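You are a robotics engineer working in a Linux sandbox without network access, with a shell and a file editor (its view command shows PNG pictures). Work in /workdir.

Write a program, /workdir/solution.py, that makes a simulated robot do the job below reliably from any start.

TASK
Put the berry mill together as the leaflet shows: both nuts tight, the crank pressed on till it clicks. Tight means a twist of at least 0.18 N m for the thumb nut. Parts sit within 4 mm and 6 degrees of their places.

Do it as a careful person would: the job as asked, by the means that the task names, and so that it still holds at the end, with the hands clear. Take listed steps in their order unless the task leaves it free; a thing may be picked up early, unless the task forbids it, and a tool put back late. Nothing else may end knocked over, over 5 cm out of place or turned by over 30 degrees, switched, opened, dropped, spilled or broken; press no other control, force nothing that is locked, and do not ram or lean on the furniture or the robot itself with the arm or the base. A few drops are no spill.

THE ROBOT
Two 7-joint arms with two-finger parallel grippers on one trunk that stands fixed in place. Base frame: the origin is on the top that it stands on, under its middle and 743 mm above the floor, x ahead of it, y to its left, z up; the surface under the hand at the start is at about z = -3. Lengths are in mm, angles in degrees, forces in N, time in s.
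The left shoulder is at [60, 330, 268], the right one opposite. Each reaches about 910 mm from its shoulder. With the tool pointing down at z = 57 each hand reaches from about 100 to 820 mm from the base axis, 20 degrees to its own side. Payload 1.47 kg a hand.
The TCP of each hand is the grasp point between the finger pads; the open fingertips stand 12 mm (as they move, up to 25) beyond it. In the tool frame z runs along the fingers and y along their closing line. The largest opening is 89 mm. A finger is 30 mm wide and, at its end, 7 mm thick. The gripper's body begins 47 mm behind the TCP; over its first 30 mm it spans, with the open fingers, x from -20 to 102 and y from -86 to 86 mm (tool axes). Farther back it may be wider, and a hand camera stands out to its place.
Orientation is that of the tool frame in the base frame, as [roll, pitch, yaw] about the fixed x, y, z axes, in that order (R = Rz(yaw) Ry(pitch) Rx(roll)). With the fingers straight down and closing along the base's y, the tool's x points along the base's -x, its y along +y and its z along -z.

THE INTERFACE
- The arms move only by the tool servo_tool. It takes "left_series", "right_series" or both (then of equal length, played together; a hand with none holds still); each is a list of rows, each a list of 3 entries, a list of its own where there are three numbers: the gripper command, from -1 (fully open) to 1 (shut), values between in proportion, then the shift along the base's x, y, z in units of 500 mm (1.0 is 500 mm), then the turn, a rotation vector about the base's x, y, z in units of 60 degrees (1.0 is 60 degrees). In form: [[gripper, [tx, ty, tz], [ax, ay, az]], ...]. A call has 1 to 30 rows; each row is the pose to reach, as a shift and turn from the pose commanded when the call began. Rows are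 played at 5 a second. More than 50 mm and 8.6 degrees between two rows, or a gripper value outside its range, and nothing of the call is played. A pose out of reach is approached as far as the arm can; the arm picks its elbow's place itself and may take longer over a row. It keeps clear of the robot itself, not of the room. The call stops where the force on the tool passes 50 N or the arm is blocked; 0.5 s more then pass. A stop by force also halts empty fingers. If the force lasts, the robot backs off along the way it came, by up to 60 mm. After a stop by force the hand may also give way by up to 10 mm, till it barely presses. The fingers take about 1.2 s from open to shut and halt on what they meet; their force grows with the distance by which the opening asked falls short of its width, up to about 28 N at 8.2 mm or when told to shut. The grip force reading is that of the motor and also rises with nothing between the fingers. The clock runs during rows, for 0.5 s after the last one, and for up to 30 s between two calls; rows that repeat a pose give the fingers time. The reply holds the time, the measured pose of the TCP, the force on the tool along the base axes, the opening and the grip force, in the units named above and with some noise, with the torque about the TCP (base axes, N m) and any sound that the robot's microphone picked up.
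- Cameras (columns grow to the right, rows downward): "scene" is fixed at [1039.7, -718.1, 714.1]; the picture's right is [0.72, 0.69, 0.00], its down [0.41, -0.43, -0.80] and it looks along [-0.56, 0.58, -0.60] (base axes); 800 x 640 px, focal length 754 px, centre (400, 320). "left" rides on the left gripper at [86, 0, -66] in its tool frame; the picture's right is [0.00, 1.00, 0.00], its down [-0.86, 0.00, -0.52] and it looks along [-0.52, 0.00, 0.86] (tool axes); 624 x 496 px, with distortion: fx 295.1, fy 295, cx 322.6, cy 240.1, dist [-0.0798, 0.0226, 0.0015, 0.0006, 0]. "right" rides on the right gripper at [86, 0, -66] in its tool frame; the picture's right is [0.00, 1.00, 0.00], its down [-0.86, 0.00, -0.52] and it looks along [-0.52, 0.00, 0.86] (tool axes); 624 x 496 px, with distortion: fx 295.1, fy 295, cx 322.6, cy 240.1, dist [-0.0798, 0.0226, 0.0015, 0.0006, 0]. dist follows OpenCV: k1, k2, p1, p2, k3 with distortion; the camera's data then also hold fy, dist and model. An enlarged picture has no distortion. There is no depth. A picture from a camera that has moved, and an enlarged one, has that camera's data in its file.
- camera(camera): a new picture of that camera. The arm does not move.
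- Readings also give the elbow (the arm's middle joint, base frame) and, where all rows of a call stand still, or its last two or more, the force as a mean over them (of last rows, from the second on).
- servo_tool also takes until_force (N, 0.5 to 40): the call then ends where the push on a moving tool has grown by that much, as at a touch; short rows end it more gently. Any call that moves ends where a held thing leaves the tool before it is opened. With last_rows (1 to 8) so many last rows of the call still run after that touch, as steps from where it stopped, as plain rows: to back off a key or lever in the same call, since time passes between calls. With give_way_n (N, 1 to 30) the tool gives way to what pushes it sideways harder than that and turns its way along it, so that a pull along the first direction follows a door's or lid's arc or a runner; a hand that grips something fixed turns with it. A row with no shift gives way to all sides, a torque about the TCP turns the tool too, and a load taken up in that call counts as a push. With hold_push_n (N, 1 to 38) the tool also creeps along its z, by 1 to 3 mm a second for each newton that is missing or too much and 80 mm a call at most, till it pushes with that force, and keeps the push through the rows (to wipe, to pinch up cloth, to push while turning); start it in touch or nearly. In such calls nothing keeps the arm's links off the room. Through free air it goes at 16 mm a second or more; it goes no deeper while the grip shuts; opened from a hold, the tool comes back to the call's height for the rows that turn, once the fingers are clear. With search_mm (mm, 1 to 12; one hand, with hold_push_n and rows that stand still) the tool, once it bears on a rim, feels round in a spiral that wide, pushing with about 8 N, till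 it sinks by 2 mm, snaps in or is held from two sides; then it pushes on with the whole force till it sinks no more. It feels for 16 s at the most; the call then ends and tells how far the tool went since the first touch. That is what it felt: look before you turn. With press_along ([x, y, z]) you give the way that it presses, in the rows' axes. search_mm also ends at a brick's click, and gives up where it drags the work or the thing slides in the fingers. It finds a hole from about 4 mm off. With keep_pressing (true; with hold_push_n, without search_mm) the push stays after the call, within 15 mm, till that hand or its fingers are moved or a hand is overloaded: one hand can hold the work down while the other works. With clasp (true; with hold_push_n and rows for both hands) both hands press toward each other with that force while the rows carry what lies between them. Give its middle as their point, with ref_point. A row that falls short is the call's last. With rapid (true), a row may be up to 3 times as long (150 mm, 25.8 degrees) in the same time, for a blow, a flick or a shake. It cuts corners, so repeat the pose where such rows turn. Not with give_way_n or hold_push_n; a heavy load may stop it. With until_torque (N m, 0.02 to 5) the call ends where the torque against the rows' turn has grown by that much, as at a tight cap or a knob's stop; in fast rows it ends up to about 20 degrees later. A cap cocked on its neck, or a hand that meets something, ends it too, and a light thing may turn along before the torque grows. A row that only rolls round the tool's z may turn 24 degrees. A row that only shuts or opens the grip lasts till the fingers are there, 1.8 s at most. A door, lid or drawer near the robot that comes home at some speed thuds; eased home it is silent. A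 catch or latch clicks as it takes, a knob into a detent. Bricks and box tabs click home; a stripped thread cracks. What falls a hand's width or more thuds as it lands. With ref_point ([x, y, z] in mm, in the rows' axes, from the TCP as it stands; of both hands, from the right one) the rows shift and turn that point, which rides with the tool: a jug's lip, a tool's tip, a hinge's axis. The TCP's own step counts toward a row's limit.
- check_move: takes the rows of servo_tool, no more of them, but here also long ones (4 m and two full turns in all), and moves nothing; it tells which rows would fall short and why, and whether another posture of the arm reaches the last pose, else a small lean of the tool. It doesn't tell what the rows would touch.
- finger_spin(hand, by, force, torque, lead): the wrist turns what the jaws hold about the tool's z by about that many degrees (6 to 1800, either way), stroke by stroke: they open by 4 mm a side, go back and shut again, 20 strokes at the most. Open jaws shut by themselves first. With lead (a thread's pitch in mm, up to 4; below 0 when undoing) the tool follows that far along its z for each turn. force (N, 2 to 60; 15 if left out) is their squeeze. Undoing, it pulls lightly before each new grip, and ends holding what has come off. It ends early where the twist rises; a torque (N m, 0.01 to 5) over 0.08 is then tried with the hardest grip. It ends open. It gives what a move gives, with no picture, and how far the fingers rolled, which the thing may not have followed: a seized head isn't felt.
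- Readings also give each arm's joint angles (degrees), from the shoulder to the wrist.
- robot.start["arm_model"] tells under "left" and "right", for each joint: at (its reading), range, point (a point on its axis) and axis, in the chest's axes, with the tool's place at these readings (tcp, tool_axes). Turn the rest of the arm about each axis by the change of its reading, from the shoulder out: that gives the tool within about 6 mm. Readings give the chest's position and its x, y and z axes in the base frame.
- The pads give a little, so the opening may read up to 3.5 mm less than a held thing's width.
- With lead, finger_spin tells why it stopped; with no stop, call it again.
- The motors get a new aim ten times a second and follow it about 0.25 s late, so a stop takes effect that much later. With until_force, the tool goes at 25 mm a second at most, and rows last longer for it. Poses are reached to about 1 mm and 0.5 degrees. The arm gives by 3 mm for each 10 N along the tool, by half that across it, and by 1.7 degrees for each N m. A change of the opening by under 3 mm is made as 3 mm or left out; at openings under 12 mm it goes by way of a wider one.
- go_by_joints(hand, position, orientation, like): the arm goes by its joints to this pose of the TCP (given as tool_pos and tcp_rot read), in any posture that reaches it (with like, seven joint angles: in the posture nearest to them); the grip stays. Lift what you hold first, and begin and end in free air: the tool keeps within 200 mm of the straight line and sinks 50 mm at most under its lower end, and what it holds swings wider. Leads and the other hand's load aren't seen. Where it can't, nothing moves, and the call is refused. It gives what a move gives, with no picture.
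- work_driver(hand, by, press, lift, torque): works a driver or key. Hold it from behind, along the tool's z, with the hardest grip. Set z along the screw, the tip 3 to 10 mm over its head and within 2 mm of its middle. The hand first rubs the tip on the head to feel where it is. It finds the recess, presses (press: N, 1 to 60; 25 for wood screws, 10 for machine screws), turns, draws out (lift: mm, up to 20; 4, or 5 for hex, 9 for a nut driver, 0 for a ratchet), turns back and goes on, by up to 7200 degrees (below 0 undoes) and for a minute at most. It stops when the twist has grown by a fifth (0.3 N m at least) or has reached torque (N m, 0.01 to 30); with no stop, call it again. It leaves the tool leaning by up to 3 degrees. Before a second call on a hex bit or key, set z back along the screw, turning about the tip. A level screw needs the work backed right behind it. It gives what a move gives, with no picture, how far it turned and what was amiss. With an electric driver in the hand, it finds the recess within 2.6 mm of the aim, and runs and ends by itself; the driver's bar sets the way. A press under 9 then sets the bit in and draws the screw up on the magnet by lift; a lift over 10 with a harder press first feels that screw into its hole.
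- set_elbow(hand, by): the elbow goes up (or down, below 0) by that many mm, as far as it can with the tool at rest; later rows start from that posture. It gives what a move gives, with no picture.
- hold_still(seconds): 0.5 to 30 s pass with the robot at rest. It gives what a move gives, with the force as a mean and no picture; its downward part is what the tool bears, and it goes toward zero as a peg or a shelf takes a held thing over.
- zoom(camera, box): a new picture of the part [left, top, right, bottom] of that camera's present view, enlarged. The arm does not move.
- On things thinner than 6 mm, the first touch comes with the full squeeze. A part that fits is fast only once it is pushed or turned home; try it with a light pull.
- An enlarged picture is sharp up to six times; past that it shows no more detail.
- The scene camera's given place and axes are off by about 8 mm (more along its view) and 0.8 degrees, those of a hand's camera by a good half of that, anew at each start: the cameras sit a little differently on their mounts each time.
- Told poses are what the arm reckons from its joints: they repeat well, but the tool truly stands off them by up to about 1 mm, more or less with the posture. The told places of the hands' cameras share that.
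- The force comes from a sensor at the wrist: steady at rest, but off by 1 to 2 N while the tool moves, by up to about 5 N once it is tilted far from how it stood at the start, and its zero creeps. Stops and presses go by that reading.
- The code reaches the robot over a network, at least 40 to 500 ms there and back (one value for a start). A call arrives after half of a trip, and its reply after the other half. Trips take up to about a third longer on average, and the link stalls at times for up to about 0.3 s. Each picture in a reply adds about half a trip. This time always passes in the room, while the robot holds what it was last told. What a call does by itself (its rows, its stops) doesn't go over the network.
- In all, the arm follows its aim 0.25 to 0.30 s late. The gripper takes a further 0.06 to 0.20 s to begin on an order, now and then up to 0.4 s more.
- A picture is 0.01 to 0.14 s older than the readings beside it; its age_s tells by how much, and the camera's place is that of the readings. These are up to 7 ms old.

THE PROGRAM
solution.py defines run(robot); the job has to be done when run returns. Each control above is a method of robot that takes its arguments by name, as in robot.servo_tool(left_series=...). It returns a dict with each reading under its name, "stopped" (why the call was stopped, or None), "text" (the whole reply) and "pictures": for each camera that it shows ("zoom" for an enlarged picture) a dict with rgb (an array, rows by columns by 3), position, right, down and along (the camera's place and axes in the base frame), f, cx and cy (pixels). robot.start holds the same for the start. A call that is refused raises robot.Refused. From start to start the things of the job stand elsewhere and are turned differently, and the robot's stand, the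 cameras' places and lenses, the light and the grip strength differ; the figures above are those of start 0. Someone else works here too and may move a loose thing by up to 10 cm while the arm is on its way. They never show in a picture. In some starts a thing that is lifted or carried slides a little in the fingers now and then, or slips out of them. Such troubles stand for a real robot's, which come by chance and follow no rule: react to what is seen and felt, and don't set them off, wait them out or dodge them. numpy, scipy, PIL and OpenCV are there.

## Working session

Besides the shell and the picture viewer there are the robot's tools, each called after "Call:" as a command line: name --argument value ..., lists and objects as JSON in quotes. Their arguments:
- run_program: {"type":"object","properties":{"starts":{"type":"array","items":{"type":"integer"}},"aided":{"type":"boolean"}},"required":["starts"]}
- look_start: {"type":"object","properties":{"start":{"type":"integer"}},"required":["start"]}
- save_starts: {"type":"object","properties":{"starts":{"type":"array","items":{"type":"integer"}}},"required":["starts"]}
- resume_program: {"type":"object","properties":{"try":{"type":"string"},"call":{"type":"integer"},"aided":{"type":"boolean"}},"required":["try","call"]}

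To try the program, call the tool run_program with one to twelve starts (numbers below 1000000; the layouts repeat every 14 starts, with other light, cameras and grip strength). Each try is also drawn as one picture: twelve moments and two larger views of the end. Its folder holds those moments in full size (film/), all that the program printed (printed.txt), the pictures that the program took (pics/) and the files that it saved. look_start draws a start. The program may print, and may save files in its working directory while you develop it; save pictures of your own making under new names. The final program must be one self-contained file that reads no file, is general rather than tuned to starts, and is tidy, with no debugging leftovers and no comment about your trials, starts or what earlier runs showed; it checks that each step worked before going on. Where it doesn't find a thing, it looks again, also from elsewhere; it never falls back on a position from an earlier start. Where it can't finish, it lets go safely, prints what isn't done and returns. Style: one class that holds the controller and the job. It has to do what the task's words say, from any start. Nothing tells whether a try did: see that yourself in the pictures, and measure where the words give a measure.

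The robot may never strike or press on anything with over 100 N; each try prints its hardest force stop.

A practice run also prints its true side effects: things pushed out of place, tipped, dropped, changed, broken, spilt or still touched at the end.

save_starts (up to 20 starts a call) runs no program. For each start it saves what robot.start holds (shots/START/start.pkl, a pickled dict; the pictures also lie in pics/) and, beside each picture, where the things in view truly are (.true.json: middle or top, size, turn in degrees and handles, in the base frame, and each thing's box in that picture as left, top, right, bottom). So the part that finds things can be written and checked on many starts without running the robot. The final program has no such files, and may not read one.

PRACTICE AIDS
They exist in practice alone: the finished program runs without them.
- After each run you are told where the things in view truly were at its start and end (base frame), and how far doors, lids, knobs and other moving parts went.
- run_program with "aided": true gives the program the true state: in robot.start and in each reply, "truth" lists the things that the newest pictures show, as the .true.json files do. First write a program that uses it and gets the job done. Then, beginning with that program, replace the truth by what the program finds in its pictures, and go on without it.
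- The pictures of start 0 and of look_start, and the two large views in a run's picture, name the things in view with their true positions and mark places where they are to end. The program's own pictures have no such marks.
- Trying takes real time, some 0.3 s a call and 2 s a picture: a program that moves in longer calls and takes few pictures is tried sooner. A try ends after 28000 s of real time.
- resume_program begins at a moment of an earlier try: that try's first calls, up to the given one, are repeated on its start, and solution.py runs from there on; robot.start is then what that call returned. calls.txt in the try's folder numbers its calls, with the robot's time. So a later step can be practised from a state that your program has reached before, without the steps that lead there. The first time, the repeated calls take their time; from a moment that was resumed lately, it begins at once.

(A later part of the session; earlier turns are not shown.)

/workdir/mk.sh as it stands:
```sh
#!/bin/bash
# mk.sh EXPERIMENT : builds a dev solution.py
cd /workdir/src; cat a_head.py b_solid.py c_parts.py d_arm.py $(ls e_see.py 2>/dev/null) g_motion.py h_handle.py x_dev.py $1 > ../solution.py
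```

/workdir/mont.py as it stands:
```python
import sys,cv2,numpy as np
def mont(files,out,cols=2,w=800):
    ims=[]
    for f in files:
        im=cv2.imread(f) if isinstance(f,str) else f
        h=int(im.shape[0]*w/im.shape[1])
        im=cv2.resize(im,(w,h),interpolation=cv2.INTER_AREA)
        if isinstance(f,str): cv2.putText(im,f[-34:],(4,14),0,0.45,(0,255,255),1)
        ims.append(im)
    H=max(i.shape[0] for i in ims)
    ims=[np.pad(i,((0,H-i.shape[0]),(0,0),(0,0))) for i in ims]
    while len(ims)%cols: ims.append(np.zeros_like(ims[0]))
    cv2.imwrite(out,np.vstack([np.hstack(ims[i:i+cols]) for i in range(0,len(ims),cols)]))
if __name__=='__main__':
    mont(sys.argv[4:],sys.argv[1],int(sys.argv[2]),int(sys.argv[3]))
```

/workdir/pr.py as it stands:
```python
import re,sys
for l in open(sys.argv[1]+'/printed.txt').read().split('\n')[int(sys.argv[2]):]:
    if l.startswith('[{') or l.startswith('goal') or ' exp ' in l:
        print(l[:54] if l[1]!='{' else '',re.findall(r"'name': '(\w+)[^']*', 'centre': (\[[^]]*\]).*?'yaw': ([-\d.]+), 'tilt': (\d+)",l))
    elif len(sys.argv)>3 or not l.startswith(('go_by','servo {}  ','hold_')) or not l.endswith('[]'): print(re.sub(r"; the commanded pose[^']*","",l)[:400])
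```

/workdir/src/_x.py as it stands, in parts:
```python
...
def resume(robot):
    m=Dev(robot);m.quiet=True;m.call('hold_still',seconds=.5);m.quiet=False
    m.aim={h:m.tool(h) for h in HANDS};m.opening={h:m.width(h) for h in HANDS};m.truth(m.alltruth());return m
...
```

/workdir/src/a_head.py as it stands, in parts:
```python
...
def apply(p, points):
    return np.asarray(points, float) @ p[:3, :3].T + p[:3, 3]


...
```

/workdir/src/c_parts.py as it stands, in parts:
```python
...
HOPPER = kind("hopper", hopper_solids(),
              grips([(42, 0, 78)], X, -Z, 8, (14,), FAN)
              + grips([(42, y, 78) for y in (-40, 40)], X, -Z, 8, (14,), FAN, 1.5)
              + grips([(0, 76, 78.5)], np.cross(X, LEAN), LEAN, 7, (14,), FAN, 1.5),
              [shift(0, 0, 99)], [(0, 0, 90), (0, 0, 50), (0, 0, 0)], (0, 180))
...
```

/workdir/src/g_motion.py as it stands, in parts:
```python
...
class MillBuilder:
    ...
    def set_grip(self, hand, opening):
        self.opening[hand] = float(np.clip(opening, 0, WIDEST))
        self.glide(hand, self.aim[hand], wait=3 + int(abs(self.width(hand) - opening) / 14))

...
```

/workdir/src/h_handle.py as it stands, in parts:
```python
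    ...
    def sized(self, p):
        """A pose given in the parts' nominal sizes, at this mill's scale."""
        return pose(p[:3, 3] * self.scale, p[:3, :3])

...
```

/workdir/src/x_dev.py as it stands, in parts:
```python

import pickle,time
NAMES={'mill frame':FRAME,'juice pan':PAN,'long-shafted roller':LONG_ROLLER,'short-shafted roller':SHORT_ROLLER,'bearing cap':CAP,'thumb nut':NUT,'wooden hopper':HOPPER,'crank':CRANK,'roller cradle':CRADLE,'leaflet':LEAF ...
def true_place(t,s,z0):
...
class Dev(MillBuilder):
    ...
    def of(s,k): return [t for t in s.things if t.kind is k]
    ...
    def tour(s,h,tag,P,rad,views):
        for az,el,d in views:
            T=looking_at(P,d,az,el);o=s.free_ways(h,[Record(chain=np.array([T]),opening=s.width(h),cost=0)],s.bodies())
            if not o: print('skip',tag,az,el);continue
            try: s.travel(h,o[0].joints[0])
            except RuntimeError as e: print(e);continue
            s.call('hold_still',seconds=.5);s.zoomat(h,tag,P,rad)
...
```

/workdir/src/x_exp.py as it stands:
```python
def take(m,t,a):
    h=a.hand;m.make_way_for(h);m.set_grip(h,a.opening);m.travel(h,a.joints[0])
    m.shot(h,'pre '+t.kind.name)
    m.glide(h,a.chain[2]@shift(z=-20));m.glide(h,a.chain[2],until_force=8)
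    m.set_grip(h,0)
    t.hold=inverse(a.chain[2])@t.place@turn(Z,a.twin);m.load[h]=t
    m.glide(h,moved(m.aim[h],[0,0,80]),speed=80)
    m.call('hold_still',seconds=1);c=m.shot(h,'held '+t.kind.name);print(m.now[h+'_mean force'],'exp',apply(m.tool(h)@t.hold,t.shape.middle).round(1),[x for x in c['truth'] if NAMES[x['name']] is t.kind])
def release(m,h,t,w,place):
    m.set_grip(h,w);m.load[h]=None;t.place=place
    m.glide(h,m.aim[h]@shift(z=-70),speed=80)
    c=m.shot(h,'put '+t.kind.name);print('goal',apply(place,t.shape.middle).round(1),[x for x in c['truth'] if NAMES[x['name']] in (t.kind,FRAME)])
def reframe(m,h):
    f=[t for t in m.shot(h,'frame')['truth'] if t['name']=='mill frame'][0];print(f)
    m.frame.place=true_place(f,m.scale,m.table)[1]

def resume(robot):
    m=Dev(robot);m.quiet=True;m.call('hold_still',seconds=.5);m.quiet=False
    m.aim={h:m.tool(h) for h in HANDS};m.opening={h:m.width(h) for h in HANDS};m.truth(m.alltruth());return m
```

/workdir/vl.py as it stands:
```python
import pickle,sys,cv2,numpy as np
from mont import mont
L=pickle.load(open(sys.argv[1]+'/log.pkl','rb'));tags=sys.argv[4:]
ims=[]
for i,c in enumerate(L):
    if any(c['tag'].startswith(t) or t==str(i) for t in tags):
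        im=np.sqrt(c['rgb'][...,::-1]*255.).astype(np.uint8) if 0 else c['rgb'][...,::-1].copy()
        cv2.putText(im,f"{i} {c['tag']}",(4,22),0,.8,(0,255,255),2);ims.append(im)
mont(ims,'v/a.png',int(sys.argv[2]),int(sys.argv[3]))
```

Call:
run_program --starts '[2,3,4,8,10,26]' --aided true

```text
start 2: the program ran to its end; ended at 79 s after 48 calls; force stops 0; side effects: none; picture: runs/018_start2/film.png
truly, at the start (base frame, mm): mill frame middle [482.0, -92.0, 63.0], turned 94.0 degrees; juice pan middle [342.0, 125.0, 10.0], turned -15.0 degrees; long-shafted roller middle [755.0, 60.0, 19.0], turned 53.0 degrees; short-shafted roller middle [723.0, -6.0, 19.0], turned 53.0 degrees; bearing cap middle [668.0, -223.0, 6.0], turned 8.0 degrees; bearing cap middle [749.0, -132.0, 6.0], turned 136.0 degrees; wooden hopper middle [136.0, 7.0, 37.0], turned 175.0 degrees; thumb nut middle [649.0, -309.0, 1.0], turned 115.0 degrees; thumb nut middle [676.0, -134.0, 1.0], turned 77.0 degrees; crank middle [270.0, -92.0, 4.0], turned 169.0 degrees; leaflet middle [535.0, -443.0, 118.0], turned 175.0 degrees
truly, at the end (base frame, mm): mill frame middle [482.0, -92.0, 63.0], turned 94.0 degrees; juice pan middle [500.0, -92.0, 25.0], turned 94.0 degrees; long-shafted roller middle [755.0, 60.0, 19.0], turned 53.0 degrees; short-shafted roller middle [723.0, -6.0, 19.0], turned 53.0 degrees; bearing cap middle [668.0, -223.0, 6.0], turned 8.0 degrees; bearing cap middle [749.0, -132.0, 6.0], turned 136.0 degrees; wooden hopper middle [482.0, -91.0, 137.0], turned -86.0 degrees; thumb nut middle [649.0, -309.0, 1.0], turned 115.0 degrees; thumb nut middle [676.0, -134.0, 1.0], turned 77.0 degrees; crank middle [270.0, -92.0, 4.0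], turned 169.0 degrees; leaflet middle [535.0, -443.0, 118.0], turned 175.0 degrees; roller cradle middle [746.0, 24.0, 3.0], turned 143.0 degrees
1 q [-68, -50, -1, 150, -1, 80, 1] []
go_by {}  l [357.4, 328.1, 224.6] [-179.8, 0.2, -12.5] F [0.0, 0.4, 0.0] M [-0.05, 0.01, 0.01] w 34.5 0.1 q [1, -34, -1, 148, -1, 66, -12] []
go_by {}  l [176.9, 3.1, 166.8] [-179.9, 0.2, -94.9] F [-0.2, -0.1, -0.2] M [0.01, -0.02, 0.0] w 34.5 0.0 q [69, -19, 2, 147, 0, 52, -25] []
servo {}  l [178.3, 3.8, 102.2] [179.9, 0.1, -94.9] F [-0.1, 0.1, 0.0] M [-0.01, -0.01, 0.0] w 34.5 0.1 q [68, -11, 2, 152, 1, 39, -26] []
servo {'until_force': 8}  l [178.4, 3.9, 81.9] [179.9, 0.1, -94.9] F [-0.1, 0.2, -0.2] M [-0.03, -0.01, 0.0] w 34.5 0.0 q [68, -8, 2, 153, 1, 35, -25] []
servo {}  l [178.4, 4.0, 82.0] [-179.9, -0.3, -94.9] F [0.2, 0.7, -0.1] M [-0.05, 0.02, -0.04] w 8.0 28.2 q [68, -8, 2, 153, 1, 34, -25] []
servo {}  l [178.3, 3.5, 162.4] [-179.7, -0.3, -94.9] F [-0.1, 0.3, -1.9] M [-0.05, -0.09, -0.01] w 8.0 27.6 q [67, -19, 3, 148, 1, 51, -26] []
hold_ {'seconds': 1}  l [178.6, 3.4, 161.8] [179.7, -0.2, -94.9] F [0.0, 0.3, -1.9] M [-0.05, -0.08, 0.0] w 8.0 28.2 q [67, -19, 3, 148, 2, 51, -26] []
[-0.09, 0.23, -1.83] exp [136.7   6.8 117. ] [{'name': 'wooden hopper', 'centre': [137.0, 7.0, 118.0], 'size': [91.0, 171.0, 89.0], 'yaw': 175.0, 'tilt': 0, 'foot_top_z': [72.0, 163.0]}]
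go_by {}  l [479.0, -50.3, 269.7] [-179.7, 0.0, 3.9] F [-0.1, 0.3, -2.0] M [0.03, 0.0, 0.0] w 8.0 28.3 q [42, 18, 0, 87, 0, 75, 46] []
[('woode', [482.0, -92.0, 225.0], -86.0, 0)]
servo {}  l [478.8, -50.2, 230.6] [179.8, -0.1, 4.3] F [-0.1, 0.3, -1.8] M [0.03, -0.01, 0.0] w 8.0 27.8 q [42, 18, 0, 93, 0, 68, 46] []
seat z [479.08487696 -50.31179834 180.67801194]
servo {'until_force': 3} STOP l [479.1, -49.8, 181.3] [179.8, -0.1, 4.3] F [0.0, 0.2, -1.5] M [0.04, 0.02, 0.0] w 8.0 27.8 q [42, 20, 1, 98, 0, 61, 47] ["stopped in row 12 (left hand): the force on the tool changed by as much as was asked; the commanded pose now lies on the row's line, as far along as the tool got"]
servo {}  l [479.2, -49.8, 181.4] [179.8, -0.1, 4.3] F [0.1, 0.3, 0.0] M [-0.06, 0.03, 0.0] w 17.2 0.1 q [42, 20, 1, 98, 0, 61, 47] []
servo {}  l [479.0, -49.7, 251.4] [179.8, -0.1, 4.3] F [0.1, 0.3, -0.1] M [-0.04, 0.01, 0.0] w 17.5 0.0 q [41, 18, 1, 90, 0, 72, 47] []
goal [482.  -92.  135.6] [{'name': 'mill frame', 'centre': [482.0, -92.0, 63.0], 'size': [199.0, 149.0, 141.0], 'yaw': 94.0, 'tilt': 0, 'foot_top_z': [-7.0, 134.0]}, {'name': 'wooden hopper', 'centre': [482.0, -91.0, 137.0], 'size': [91.0, 171.0, 89.0], 'yaw': -86.0, 'tilt': 0, 'foot_top_z': [92.0, 182.0]}]

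start 3: the program crashed; ended at 29 s after 17 calls; force stops 1, the hardest at 102 N; side effects: bc pan is still touched; picture: runs/018_start3/film.png
truly, at the start (base frame, mm): mill frame middle [427.0, 68.0, 59.0], turned 50.0 degrees; juice pan middle [138.0, 161.0, 9.0], turned 24.0 degrees; long-shafted roller middle [545.0, 431.0, 18.0], turned 154.0 degrees; short-shafted roller middle [612.0, 414.0, 18.0], turned 154.0 degrees; bearing cap middle [553.0, 212.0, 5.0], turned 30.0 degrees; bearing cap middle [313.0, 350.0, 5.0], turned -37.0 degrees; wooden hopper middle [95.0, -130.0, 35.0], turned -169.0 degrees; thumb nut middle [571.0, 563.0, 0.0], turned -45.0 degrees; thumb nut middle [689.0, 211.0, 0.0], turned -51.0 degrees; crank middle [229.0, -34.0, 3.0], turned -125.0 degrees; roller cradle middle [580.0, 430.0, 2.0], turned -116.0 degrees
truly, at the end (base frame, mm): mill frame middle [427.0, 68.0, 59.0], turned 50.0 degrees; juice pan middle [518.0, -55.0, 144.0], turned 49.0 degrees; long-shafted roller middle [545.0, 431.0, 18.0], turned 154.0 degrees; short-shafted roller middle [612.0, 414.0, 18.0], turned 154.0 degrees; bearing cap middle [553.0, 212.0, 5.0], turned 30.0 degrees; bearing cap middle [313.0, 350.0, 5.0], turned -37.0 degrees; wooden hopper middle [95.0, -130.0, 35.0], turned -169.0 degrees; thumb nut middle [571.0, 563.0, 0.0], turned -45.0 degrees; thumb nut middle [689.0, 211.0, 0.0], turned -51.0 degrees; crank middle [229.0, -34.0, 3.0], turned -125.0 degrees; leaflet middle [730.0, 41.0, 118.0], turned -134.0 degrees
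 0.1] M [-0.03, 0.0, 0.01] w 88.8 0.1 q [-12, -34, 1, 131, 0, 83, -66] []
go_by {}  r [140.2, -551.8, 266.3] [180.0, -0.1, -70.3] F [0.1, 0.0, -0.1] M [0.01, 0.01, 0.0] w 88.8 0.1 q [-68, -50, -1, 150, -1, 80, 1] []
servo {}  l [454.2, 380.0, 315.3] [-180.0, 0.0, -180.0] F [0.0, 0.1, 0.1] M [-0.02, 0.0, 0.0] w 38.0 0.0 q [-68, -27, 49, 118, 20, 81, 155] []
go_by {}  l [172.0, 84.2, 116.4] [179.8, 10.2, -66.0] F [0.1, -0.1, -0.1] M [0.02, 0.02, 0.0] w 38.0 0.1 q [64, -22, 1, 156, 1, 55, -1] []
servo {}  l [167.8, 94.4, 53.6] [-179.9, 9.8, -66.0] F [0.5, -0.2, 0.4] M [0.02, 0.08, 0.02] w 38.0 0.0 q [64, -13, 2, 162, 0, 40, -1] []
servo {'until_force': 8}  l [166.6, 98.2, 33.8] [-179.9, 9.8, -66.0] F [0.4, 0.0, 0.1] M [0.0, 0.06, 0.01] w 38.0 0.1 q [63, -9, 2, 164, 0, 35, -1] []
servo {}  l [166.6, 98.2, 33.9] [-179.9, 9.7, -66.0] F [0.3, 0.1, 0.0] M [-0.1, 0.02, 0.02] w 13.2 28.0 q [63, -9, 2, 164, 0, 35, -1] []
servo {}  l [166.1, 97.8, 113.7] [-179.9, 9.6, -66.0] F [0.7, 0.1, -1.1] M [-0.09, 0.07, 0.01] w 13.2 28.1 q [63, -25, 2, 160, 1, 55, -1] []
hold_ {'seconds': 1}  l [166.3, 97.7, 114.1] [-179.9, 9.6, -66.0] F [0.7, 0.1, -0.8] M [-0.1, 0.07, 0.01] w 13.2 28.1 q [63, -25, 2, 160, 1, 55, -1] []
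[0.82, 0.17, -0.91] exp [138.2 160.9  89.3] [{'name': 'juice pan', 'centre': [138.0, 161.0, 89.0], 'size': [85.0, 149.0, 33.0], 'yaw': 24.0, 'tilt': 0, 'foot_top_z': [72.0, 106.0]}]
go_by {}  l [487.0, -167.0, 320.6] [174.4, -9.2, -44.5] F [-0.3, 0.2, -0.8] M [-0.07, -0.09, 0.0] w 13.2 28.1 q [46, 30, 2, 64, 4, 77, 2] []
go_by {} STOP l [567.8, -95.8, 168.5] [178.1, 5.7, -41.3] F [1.0, -0.3, -1.3] M [0.02, 0.12, 0.04] w 13.2 28.1 q [40, 51, 0, 50, 2, 85, -2] ['stops so far: 1, the hardest at 102 N', 'stopped (left hand): the force on the tool passed its limit at 102 N (the readings are from after the stop); the commanded pose is now the measured one']
Traceback (most recent call last):
  File "solution.py", line 860, in run
    m.travel(h,b.joints[0]);m.shot(h,'hover')
    ~~~~~~~~^^^^^^^^^^^^^^^
  File "solution.py", line 700, in travel
    self.swing(hand, posture)
    ~~~~~~~~~~^^^^^^^^^^^^^^^
  File "solution.py", line 691, in swing
    raise RuntimeError(f"the {hand} arm was stopped on its way")
RuntimeError: the left arm was stopped on its way

start 4: the program ran to its end; ended at 75 s after 45 calls; force stops 0; side effects: none; picture: runs/018_start4/film.png
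truly, at the start (base frame, mm): mill frame middle [390.0, -177.0, 69.0], turned 30.0 degrees; juice pan middle [418.0, -416.0, 16.0], turned -27.0 degrees; long-shafted roller middle [140.0, -88.0, 25.0], turned -114.0 degrees; short-shafted roller middle [155.0, -17.0, 25.0], turned -114.0 degrees; bearing cap middle [317.0, 168.0, 13.0], turned -113.0 degrees; bearing cap middle [271.0, -2.0, 13.0], turned 38.0 degrees; wooden hopper middle [565.0, -656.0, 43.0], turned -133.0 degrees; thumb nut middle [292.0, 54.0, 7.0], turned -59.0 degrees; thumb nut middle [218.0, 144.0, 7.0], turned -16.0 degrees; crank middle [511.0, -287.0, 10.0], turned -54.0 degrees; leaflet middle [648.0, -6.0, 129.0], turned -45.0 degrees; roller cradle middle [140.0, -51.0, 9.0], turned -24.0 degrees
truly, at the end (base frame, mm): mill frame middle [390.0, -177.0, 69.0], turned 30.0 degrees; juice pan middle [398.0, -192.0, 31.0], turned 31.0 degrees; long-shafted roller middle [140.0, -88.0, 25.0], turned -114.0 degrees; short-shafted roller middle [155.0, -17.0, 25.0], turned -114.0 degrees; bearing cap middle [317.0, 168.0, 13.0], turned -113.0 degrees; bearing cap middle [271.0, -2.0, 13.0], turned 38.0 degrees; wooden hopper middle [391.0, -177.0, 141.0], turned 30.0 degrees; thumb nut middle [292.0, 54.0, 7.0], turned -59.0 degrees; thumb nut middle [218.0, 144.0, 7.0], turned -16.0 degrees; crank middle [511.0, -287.0, 10.0], turned -54.0 degrees; leaflet middle [648.0, -6.0, 129.0], turned -45.0 degrees; roller cradle middle [140.0, -51.0, 9.0], turned -24.0 degrees
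  r [439.8, -264.7, 123.1] [180.0, -9.7, 120.4] F [0.1, -0.4, -0.2] M [0.07, 0.01, 0.0] w 34.0 0.1 q [-1, -4, 6, 140, 12, 49, -123] []
go_by {}  r [536.5, -686.2, 172.6] [-179.8, 0.2, -42.9] F [0.0, -0.4, 0.0] M [0.06, 0.0, 0.01] w 34.0 0.1 q [-36, 27, -2, 90, 1, 63, 5] []
servo {}  r [537.0, -685.7, 107.5] [179.7, -0.1, -43.2] F [-0.3, -0.1, 0.0] M [0.01, -0.05, 0.0] w 34.0 0.1 q [-35, 31, -2, 95, 1, 54, 6] []
servo {'until_force': 8}  r [537.4, -685.8, 88.2] [179.7, -0.1, -43.2] F [-0.1, 0.0, -0.1] M [-0.01, -0.01, 0.0] w 34.0 0.0 q [-35, 33, -2, 96, 1, 52, 6] []
servo {}  r [537.4, -685.7, 88.1] [179.8, -0.1, -43.2] F [-0.7, 0.1, 0.1] M [0.02, -0.09, 0.04] w 8.0 28.4 q [-35, 33, -2, 96, 1, 52, 6] []
servo {}  r [537.1, -685.9, 168.0] [179.6, -0.1, -43.2] F [0.1, -0.3, -2.0] M [-0.01, 0.06, 0.0] w 8.0 28.3 q [-35, 27, -2, 91, 1, 62, 6] []
hold_ {'seconds': 1}  r [537.1, -685.8, 167.7] [179.6, -0.1, -43.2] F [0.1, 0.0, -2.0] M [-0.04, 0.06, 0.0] w 8.0 28.1 q [-35, 27, -2, 91, 1, 62, 6] []
[0.12, -0.15, -1.94] exp [ 565.1 -656.1  122.7] [{'name': 'wooden hopper', 'centre': [565.0, -656.0, 123.0], 'size': [90.0, 169.0, 88.0], 'yaw': -133.0, 'tilt': 0, 'foot_top_z': [78.0, 167.0]}]
go_by {}  r [425.2, -156.1, 273.2] [179.8, -0.2, 119.9] F [0.3, -0.1, -2.1] M [0.06, -0.03, 0.01] w 8.0 27.8 q [25, -14, 0, 124, 0, 70, -95] []
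[('woode', [391.0, -177.0, 228.0], 30.0, 0)]
servo {}  r [425.8, -156.8, 234.1] [179.9, 0.2, 119.9] F [-0.1, -0.4, -1.7] M [0.1, -0.07, 0.01] w 8.0 28.1 q [25, -12, 1, 129, 0, 63, -94] []
seat z [ 425.64560562 -156.42        185.2904507 ]
servo {'until_force': 3} STOP r [426.0, -156.0, 191.2] [179.9, 0.3, 119.9] F [-0.1, -0.6, -1.7] M [0.13, -0.07, 0.0] w 8.0 27.7 q [25, -10, 1, 134, 0, 56, -94] ["stopped in row 11 (right hand): the force on the tool changed by as much as was asked; the commanded pose now lies on the row's line, as far along as the tool got"]
servo {}  r [425.8, -156.8, 190.7] [179.9, 0.2, 119.9] F [0.0, -0.5, 0.0] M [0.07, 0.0, 0.0] w 17.2 0.1 q [25, -10, 1, 134, 0, 56, -94] []
servo {}  r [425.8, -156.6, 260.7] [179.9, 0.2, 119.9] F [0.0, -0.6, 0.0] M [0.09, 0.0, 0.0] w 17.2 0.0 q [25, -14, 1, 126, 0, 68, -94] []
goal [ 390.  -177.   140.5] [{'name': 'mill frame', 'centre': [390.0, -177.0, 69.0], 'size': [196.0, 147.0, 139.0], 'yaw': 30.0, 'tilt': 0, 'foot_top_z': [-1.0, 138.0]}, {'name': 'wooden hopper', 'centre': [391.0, -177.0, 141.0], 'size': [90.0, 169.0, 88.0], 'yaw': 30.0, 'tilt': 0, 'foot_top_z': [97.0, 185.0]}]

start 8: the program crashed; ended at 2 s after 4 calls; force stops 0; side effects: none; picture: runs/018_start8/film.png
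truly, at the start (base frame, mm): mill frame middle [491.0, -247.0, 66.0], turned 8.0 degrees; juice pan middle [603.0, -43.0, 15.0], turned 129.0 degrees; long-shafted roller middle [277.0, -122.0, 24.0], turned -84.0 degrees; short-shafted roller middle [255.0, -56.0, 24.0], turned -84.0 degrees; bearing cap middle [412.0, -42.0, 12.0], turned -56.0 degrees; bearing cap middle [189.0, 75.0, 12.0], turned 18.0 degrees; wooden hopper middle [912.0, -210.0, 41.0], turned -112.0 degrees; thumb nut middle [329.0, -276.0, 6.0], turned -137.0 degrees; thumb nut middle [540.0, 95.0, 6.0], turned 21.0 degrees; crank middle [851.0, -69.0, 9.0], turned -6.0 degrees; leaflet middle [613.0, 232.0, 127.0], turned -7.0 degrees; roller cradle middle [259.0, -91.0, 8.0], turned 6.0 degrees
truly, at the end (base frame, mm): mill frame middle [491.0, -247.0, 66.0], turned 8.0 degrees; juice pan middle [603.0, -43.0, 15.0], turned 129.0 degrees; long-shafted roller middle [277.0, -122.0, 24.0], turned -84.0 degrees; short-shafted roller middle [255.0, -56.0, 24.0], turned -84.0 degrees; bearing cap middle [412.0, -42.0, 12.0], turned -56.0 degrees; bearing cap middle [189.0, 75.0, 12.0], turned 18.0 degrees; wooden hopper middle [912.0, -210.0, 41.0], turned -112.0 degrees; thumb nut middle [329.0, -276.0, 6.0], turned -137.0 degrees; thumb nut middle [540.0, 95.0, 6.0], turned 21.0 degrees; crank middle [851.0, -69.0, 9.0], turned -6.0 degrees; leaflet middle [613.0, 232.0, 127.0], turned -7.0 degrees; roller cradle middle [259.0, -91.0, 8.0], turned 6.0 degrees
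grip [  0. -83.  16.] [ 0.  0. -1.]
Traceback (most recent call last):
  File "solution.py", line 858, in run
    take(m,t,a)
    ~~~~^^^^^^^
  File "solution.py", line 834, in take
    h=a.hand;m.make_way_for(h);m.set_grip(h,a.opening);m.travel(h,a.joints[0])
             ~~~~~~~~~~~~~~^^^
  File "solution.py", line 719, in make_way_for
    self.travel(idle, self.rest[idle])
    ~~~~~~~~~~~^^^^^^^^^^^^^^^^^^^^^^^
  File "solution.py", line 698, in travel
    raise RuntimeError(f"the {hand} arm finds no free way")
RuntimeError: the left arm finds no free way

start 10: the program ran to its end; ended at 86 s after 45 calls; force stops 0; side effects: none; picture: runs/018_start10/film.png
truly, at the start (base frame, mm): mill frame middle [149.0, 70.0, 62.0], turned 106.0 degrees; juice pan middle [369.0, -387.0, 13.0], turned -92.0 degrees; long-shafted roller middle [198.0, 307.0, 21.0], turned -163.0 degrees; short-shafted roller middle [258.0, 341.0, 21.0], turned -163.0 degrees; bearing cap middle [379.0, 247.0, 9.0], turned -2.0 degrees; bearing cap middle [448.0, 198.0, 9.0], turned -134.0 degrees; wooden hopper middle [474.0, 23.0, 38.0], turned -51.0 degrees; thumb nut middle [524.0, 258.0, 4.0], turned -58.0 degrees; thumb nut middle [379.0, 579.0, 4.0], turned 138.0 degrees; crank middle [402.0, -217.0, 7.0], turned -107.0 degrees; leaflet middle [682.0, 114.0, 124.0], turned -83.0 degrees; roller cradle middle [224.0, 330.0, 6.0], turned -73.0 degrees
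truly, at the end (base frame, mm): mill frame middle [149.0, 70.0, 62.0], turned 106.0 degrees; juice pan middle [165.0, 74.0, 27.0], turned 106.0 degrees; long-shafted roller middle [198.0, 307.0, 21.0], turned -163.0 degrees; short-shafted roller middle [258.0, 341.0, 21.0], turned -163.0 degrees; bearing cap middle [379.0, 247.0, 9.0], turned -2.0 degrees; bearing cap middle [448.0, 198.0, 9.0], turned -134.0 degrees; wooden hopper middle [149.0, 71.0, 131.0], turned 106.0 degrees; thumb nut middle [524.0, 258.0, 4.0], turned -58.0 degrees; thumb nut middle [379.0, 579.0, 4.0], turned 138.0 degrees; crank middle [402.0, -217.0, 7.0], turned -107.0 degrees; roller cradle middle [224.0, 330.0, 6.0], turned -73.0 degrees
 64.] [ 0.  0. -1.]
servo {}  r [225.9, 92.1, 125.4] [-179.9, 0.0, -164.0] F [0.1, -0.1, -0.6] M [0.01, 0.01, 0.0] w 33.3 0.0 q [59, 5, 10, 129, -1, 46, -126] []
go_by {}  r [450.0, 53.4, 166.1] [-180.0, 0.2, 39.0] F [-0.2, 0.3, 0.0] M [-0.04, -0.03, 0.01] w 33.3 0.0 q [44, 18, 0, 104, 0, 58, 6] []
servo {}  r [448.4, 53.1, 102.3] [179.9, -0.3, 39.1] F [-0.1, 0.0, 0.0] M [0.0, -0.01, 0.01] w 33.3 0.1 q [44, 23, 0, 109, 0, 48, 6] []
servo {'until_force': 8}  r [449.0, 53.1, 82.2] [179.9, -0.3, 39.1] F [-0.2, 0.3, -0.1] M [-0.05, -0.03, 0.01] w 33.3 0.1 q [44, 25, 0, 110, 0, 45, 6] []
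servo {}  r [449.0, 52.9, 82.1] [179.9, -0.3, 39.1] F [0.2, 0.6, 0.0] M [-0.01, -0.07, 0.03] w 7.2 27.6 q [44, 24, 0, 110, 0, 45, 6] []
servo {}  r [449.0, 52.7, 162.7] [180.0, -0.3, 39.1] F [-0.1, -0.3, -1.8] M [0.09, 0.02, 0.0] w 7.2 27.9 q [44, 18, 1, 105, 0, 56, 6] []
hold_ {'seconds': 1}  r [449.1, 52.7, 162.5] [180.0, -0.3, 39.1] F [-0.2, -0.2, -1.9] M [0.07, 0.01, 0.0] w 7.2 27.9 q [44, 18, 1, 105, 0, 56, 6] []
[-0.15, 0.01, -1.67] exp [473.8  22.7 118.8] [{'name': 'wooden hopper', 'centre': [474.0, 23.0, 118.0], 'size': [85.0, 159.0, 83.0], 'yaw': -51.0, 'tilt': 0, 'foot_top_z': [77.0, 160.0]}]
go_by {}  r [159.1, 32.3, 257.0] [-179.8, 0.0, -164.3] F [-0.1, 0.2, -1.2] M [-0.09, -0.04, 0.0] w 7.2 27.8 q [72, -19, 2, 131, 1, 68, -122] []
[('woode', [149.0, 70.0, 213.0], 106.0, 0)]
servo {}  r [159.8, 33.0, 219.0] [179.9, 0.2, -163.8] F [-0.3, 0.1, -1.7] M [-0.08, -0.07, 0.01] w 7.2 28.2 q [72, -17, 3, 136, 1, 61, -122] []
seat z [159.70851127  32.65498311 173.20217267]
servo {'until_force': 3} STOP r [159.9, 33.2, 174.8] [179.9, 0.1, -163.8] F [-0.1, 0.4, -1.6] M [-0.11, -0.04, 0.01] w 7.2 27.7 q [72, -14, 3, 141, 1, 53, -122] ["stopped in row 12 (right hand): the force on the tool changed by as much as was asked; the commanded pose now lies on the row's line, as far along as the tool got"]
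servo {}  r [160.0, 33.5, 175.2] [179.9, 0.1, -163.8] F [-0.1, 0.3, -0.2] M [-0.04, -0.02, 0.0] w 17.7 0.1 q [72, -14, 3, 141, 1, 53, -122] []
servo {}  r [159.8, 32.9, 245.5] [179.8, 0.1, -163.9] F [-0.3, 0.0, -0.4] M [0.0, -0.05, 0.0] w 17.7 0.0 q [71, -19, 3, 133, 1, 66, -122] []
goal [149.   70.  129.5] [{'name': 'mill frame', 'centre': [149.0, 70.0, 62.0], 'size': [185.0, 139.0, 131.0], 'yaw': 106.0, 'tilt': 0, 'foot_top_z': [-3.0, 128.0]}, {'name': 'wooden hopper', 'centre': [149.0, 71.0, 131.0], 'size': [85.0, 159.0, 83.0], 'yaw': 106.0, 'tilt': 0, 'foot_top_z': [89.0, 172.0]}]

start 26: the program ran to its end; ended at 35 s after 23 calls; force stops 0; side effects: none; picture: runs/018_start26/film.png
truly, at the start (base frame, mm): mill frame middle [355.0, -199.0, 62.0], turned -85.0 degrees; juice pan middle [469.0, -398.0, 12.0], turned -15.0 degrees; long-shafted roller middle [122.0, -81.0, 21.0], turned -158.0 degrees; short-shafted roller middle [180.0, -41.0, 21.0], turned -158.0 degrees; bearing cap middle [23.0, 148.0, 8.0], turned -62.0 degrees; bearing cap middle [320.0, 16.0, 8.0], turned -128.0 degrees; wooden hopper middle [604.0, -566.0, 38.0], turned -135.0 degrees; thumb nut middle [276.0, 97.0, 3.0], turned -115.0 degrees; thumb nut middle [363.0, 49.0, 3.0], turned 78.0 degrees; crank middle [693.0, -88.0, 5.0], turned -60.0 degrees; leaflet middle [505.0, 165.0, 128.0], turned -39.0 degrees; roller cradle middle [147.0, -55.0, 5.0], turned -68.0 degrees
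truly, at the end (base frame, mm): mill frame middle [355.0, -199.0, 62.0], turned -85.0 degrees; juice pan middle [469.0, -398.0, 12.0], turned -15.0 degrees; long-shafted roller middle [122.0, -81.0, 21.0], turned -158.0 degrees; short-shafted roller middle [180.0, -41.0, 21.0], turned -158.0 degrees; bearing cap middle [23.0, 148.0, 8.0], turned -62.0 degrees; bearing cap middle [320.0, 16.0, 8.0], turned -128.0 degrees; wooden hopper middle [356.0, -199.0, 133.0], turned -85.0 degrees; thumb nut middle [276.0, 97.0, 3.0], turned -115.0 degrees; thumb nut middle [363.0, 49.0, 3.0], turned 78.0 degrees; crank middle [693.0, -88.0, 5.0], turned -60.0 degrees; leaflet middle [505.0, 165.0, 128.0], turned -39.0 degrees; roller cradle middle [147.0, -55.0, 5.0], turned -68.0 degrees
 {}  r [481.8, -387.7, 343.0] [174.4, 6.7, 65.7] F [0.1, -0.1, -0.2] M [0.0, 0.01, -0.01] w 34.0 0.2 q [16, -14, -17, 112, -13, 78, -64] []
go_by {}  r [575.7, -594.8, 166.7] [-179.9, 0.2, -45.1] F [-0.1, -0.2, 0.5] M [0.02, -0.01, -0.01] w 34.0 0.1 q [-26, 24, -2, 95, 1, 61, 17] []
servo {}  r [575.8, -593.7, 102.8] [179.8, -0.3, -44.9] F [0.0, 0.1, 0.1] M [-0.02, 0.0, 0.01] w 34.0 0.0 q [-25, 28, -2, 100, 1, 51, 17] []
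servo {'until_force': 8}  r [575.8, -593.5, 82.2] [179.8, -0.3, -44.9] F [-0.3, 0.1, 0.5] M [-0.02, -0.05, 0.0] w 34.0 0.0 q [-25, 30, -2, 101, 1, 49, 17] []
servo {}  r [575.8, -593.4, 82.2] [179.9, -0.4, -44.9] F [-0.3, 0.0, 0.4] M [0.07, -0.04, 0.0] w 7.6 27.5 q [-25, 30, -2, 101, 1, 49, 17] []
servo {}  r [575.8, -593.7, 162.9] [179.9, 0.0, -44.9] F [0.2, -0.1, -1.6] M [-0.05, 0.08, 0.0] w 7.6 28.3 q [-25, 24, -2, 96, 1, 60, 17] []
hold_ {'seconds': 1}  r [575.8, -593.7, 162.5] [179.9, 0.0, -44.9] F [0.3, 0.0, -1.5] M [-0.05, 0.08, 0.0] w 7.6 27.2 q [-25, 24, -2, 96, 1, 60, 17] []
[0.09, -0.06, -1.5] exp [ 603.9 -565.5  118.3] [{'name': 'wooden hopper', 'centre': [604.0, -565.0, 118.0], 'size': [87.0, 163.0, 85.0], 'yaw': -135.0, 'tilt': 0, 'foot_top_z': [75.0, 161.0]}]
go_by {}  r [357.7, -238.8, 260.4] [180.0, 0.0, 5.2] F [0.2, 0.1, -1.5] M [-0.08, 0.02, 0.0] w 7.6 27.8 q [16, -33, 0, 141, 0, 71, 12] []
[('woode', [354.0, -199.0, 216.0], -85.0, 0)]
servo {}  r [359.1, -238.4, 223.6] [180.0, 0.0, 5.1] F [0.2, -0.1, -1.2] M [-0.05, 0.03, 0.01] w 7.6 27.8 q [16, -31, 1, 146, 0, 65, 12] []
seat z [ 358.47751414 -238.74816845  175.51513417]
servo {'until_force': 3} STOP r [359.6, -238.6, 177.3] [180.0, 0.0, 5.1] F [0.1, 0.2, -0.9] M [-0.1, 0.02, 0.0] w 7.6 27.8 q [16, -28, 1, 152, 0, 56, 12] ["stopped in row 12 (right hand): the force on the tool changed by as much as was asked; the commanded pose now lies on the row's line, as far along as the tool got"]
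servo {}  r [359.7, -238.6, 177.4] [180.0, 0.0, 5.1] F [-0.1, 0.1, 0.3] M [-0.03, -0.01, 0.01] w 18.1 0.0 q [16, -28, 1, 152, 0, 56, 12] []
servo {}  r [359.4, -238.7, 247.2] [180.0, 0.0, 5.1] F [-0.3, 0.0, 0.1] M [-0.01, -0.04, 0.0] w 18.1 0.0 q [16, -32, 1, 143, 0, 69, 11] []
goal [ 355.  -199.   131.4] [{'name': 'mill frame', 'centre': [355.0, -199.0, 62.0], 'size': [190.0, 142.0, 135.0], 'yaw': -85.0, 'tilt': 0, 'foot_top_z': [-5.0, 130.0]}, {'name': 'wooden hopper', 'centre': [356.0, -199.0, 133.0], 'size': [87.0, 163.0, 85.0], 'yaw': -85.0, 'tilt': 0, 'foot_top_z': [90.0, 175.0]}]
```

```bash
cd /workdir; for s in 2 4 10; do grep -A1 "until_force': 3" runs/018_start$s/printed.txt | head -4 | cut -c1-130; done; ls runs/018_start3/film | tail -3; python - <<'E'
import cv2,glob
from mont import mont
f=sorted(glob.glob('runs/018_start3/film/*'))
mont([cv2.imread(f[-1]),cv2.imread('shots/3/pics/000_scene.png'),cv2.imread('shots/8/pics/000_scene.png')],'v/a.png',3,520)
E
```

```text
servo {'until_force': 3} STOP r [569.8, -86.5, 52.9] [-179.7, 0.1, -175.6] F [0.4, 0.0, -1.3] M [0.04, -0.21, -0.04] w 14.0 27.6 q
[-1.43546103 -5.42854047 18.72602224]
servo {'until_force': 3} STOP r [570.0, -86.1, 49.7] [-179.8, 0.0, -175.6] F [-0.6, -0.7, 0.3] M [0.08, -0.07, 0.02] w 14.0 28.1 q
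[-0.88187963 -5.74104499 15.17222752]
servo {'until_force': 3} STOP r [434.0, -254.3, 58.7] [-179.9, -9.5, 120.3] F [-0.3, -0.3, -1.2] M [-0.09, -0.11, 0.01] w 13.6 27.
[-1.0410132  -4.92939369 17.61126011]
servo {'until_force': 3} STOP r [434.3, -254.3, 54.5] [-180.0, -9.9, 120.5] F [0.3, -0.3, -0.6] M [0.0, -0.04, -0.01] w 13.6 27.7 
[-1.0593009  -4.72431667 13.73634908]
servo {'until_force': 3} STOP r [226.0, 91.7, 57.7] [180.0, 0.1, -163.9] F [1.2, 0.3, -1.5] M [0.04, -0.12, 0.03] w 12.9 27.5 q [6
[-0.53211051 -3.36813355 18.35665129]
servo {'until_force': 3} STOP r [226.1, 92.0, 55.2] [-179.9, 0.0, -164.0] F [0.1, 0.2, 0.0] M [-0.03, -0.07, 0.01] w 12.9 27.6 q [
[-0.22293926 -3.65363301 15.31192862]
09_27s.png
10_27s.png
11_29s.png
```

View /workdir/v/a.png

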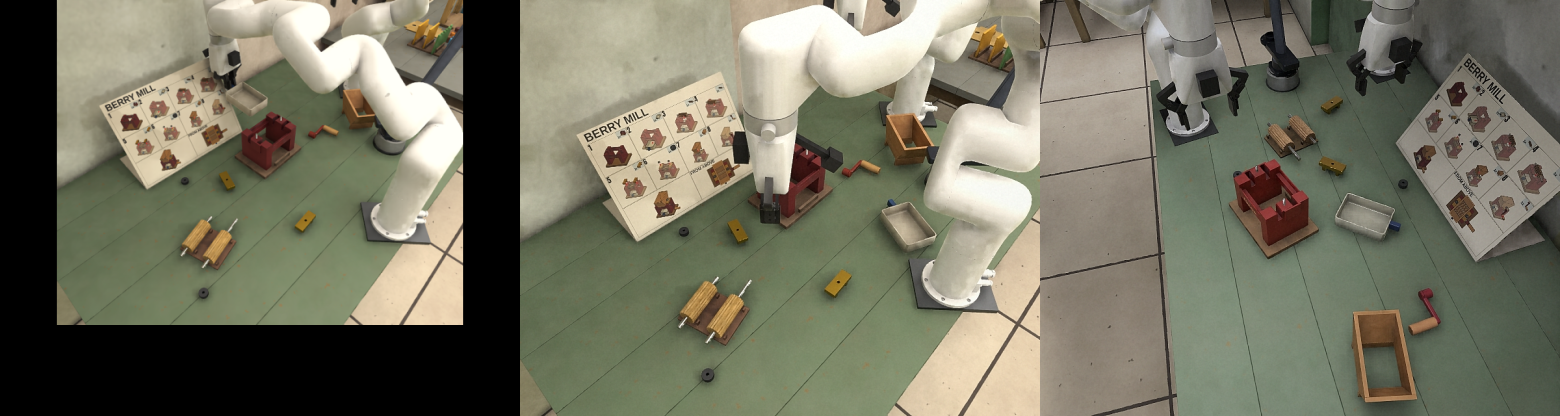

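```bash
cd /workdir
python - <<'E'
s=open('src/x_dev.py').read()
s=s.replace("import pickle,time\n","import pickle,time,builtins,os\n_f=open('dev.txt' if os.path.exists('printed.txt') or 'runs' in os.getcwd() else '/dev/stdout','a')\ndef print(*a): builtins.print(*a,file=_f,flush=True)\n")
open('src/x_dev.py','w').write(s)
s=open('pr.py').read().replace('printed.txt','dev.txt');open('pr.py','w').write(s)
E
tail -2 runs/018_start4/calls.txt
cat > src/x9.py <<'E'
def run(robot):
    m=resume(robot);F=m.frame.place;h='right';m.of(HOPPER)[0].place=F@m.sized(HOPPER.seats[0])
    m.set_grip(h,89)
    m.tour(h,'t',apply(F,[0,60,25]),50,[(30-90,40,220),(30-130,35,220),(30-50,35,220),(30-90,25,260)])
    m.tour(h,'t',apply(F,[0,-60,25]),60,[(30+90,40,220),(30+45,35,220)])
E
cat src/x_exp.py src/x9.py > src/_x.py; ./mk.sh _x.py
```

```text
44 74.6 s servo_tool
45 74.7 s camera
```

Call:
resume_program --try "018_start4" --call 44 --aided true

```text
start 4: the program ran to its end; ended at 107 s after 30 calls; force stops 0; side effects: none; picture: runs/019_start4/film.png
truly, at the start (base frame, mm): mill frame middle [390.0, -177.0, 69.0], turned 30.0 degrees; juice pan middle [418.0, -416.0, 16.0], turned -27.0 degrees; long-shafted roller middle [140.0, -88.0, 25.0], turned -114.0 degrees; short-shafted roller middle [155.0, -17.0, 25.0], turned -114.0 degrees; bearing cap middle [317.0, 168.0, 13.0], turned -113.0 degrees; bearing cap middle [271.0, -2.0, 13.0], turned 38.0 degrees; wooden hopper middle [565.0, -656.0, 43.0], turned -133.0 degrees; thumb nut middle [292.0, 54.0, 7.0], turned -59.0 degrees; thumb nut middle [218.0, 144.0, 7.0], turned -16.0 degrees; crank middle [511.0, -287.0, 10.0], turned -54.0 degrees; leaflet middle [648.0, -6.0, 129.0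], turned -45.0 degrees; roller cradle middle [140.0, -51.0, 9.0], turned -24.0 degrees
truly, at the end (base frame, mm): mill frame middle [390.0, -177.0, 69.0], turned 30.0 degrees; juice pan middle [398.0, -192.0, 31.0], turned 31.0 degrees; long-shafted roller middle [140.0, -88.0, 25.0], turned -114.0 degrees; short-shafted roller middle [155.0, -17.0, 25.0], turned -114.0 degrees; bearing cap middle [317.0, 168.0, 13.0], turned -113.0 degrees; bearing cap middle [271.0, -2.0, 13.0], turned 38.0 degrees; wooden hopper middle [391.0, -177.0, 141.0], turned 30.0 degrees; thumb nut middle [292.0, 54.0, 7.0], turned -59.0 degrees; thumb nut middle [218.0, 144.0, 7.0], turned -16.0 degrees; crank middle [511.0, -287.0, 10.0], turned -54.0 degrees; leaflet middle [648.0, -6.0, 129.0], turned -45.0 degrees; roller cradle middle [140.0, -51.0, 9.0], turned -24.0 degrees
```

```bash
cd /workdir; grep skip runs/019_start4/dev.txt; python vl.py runs/019_start4 3 520 t
```

```text
(no output)
```

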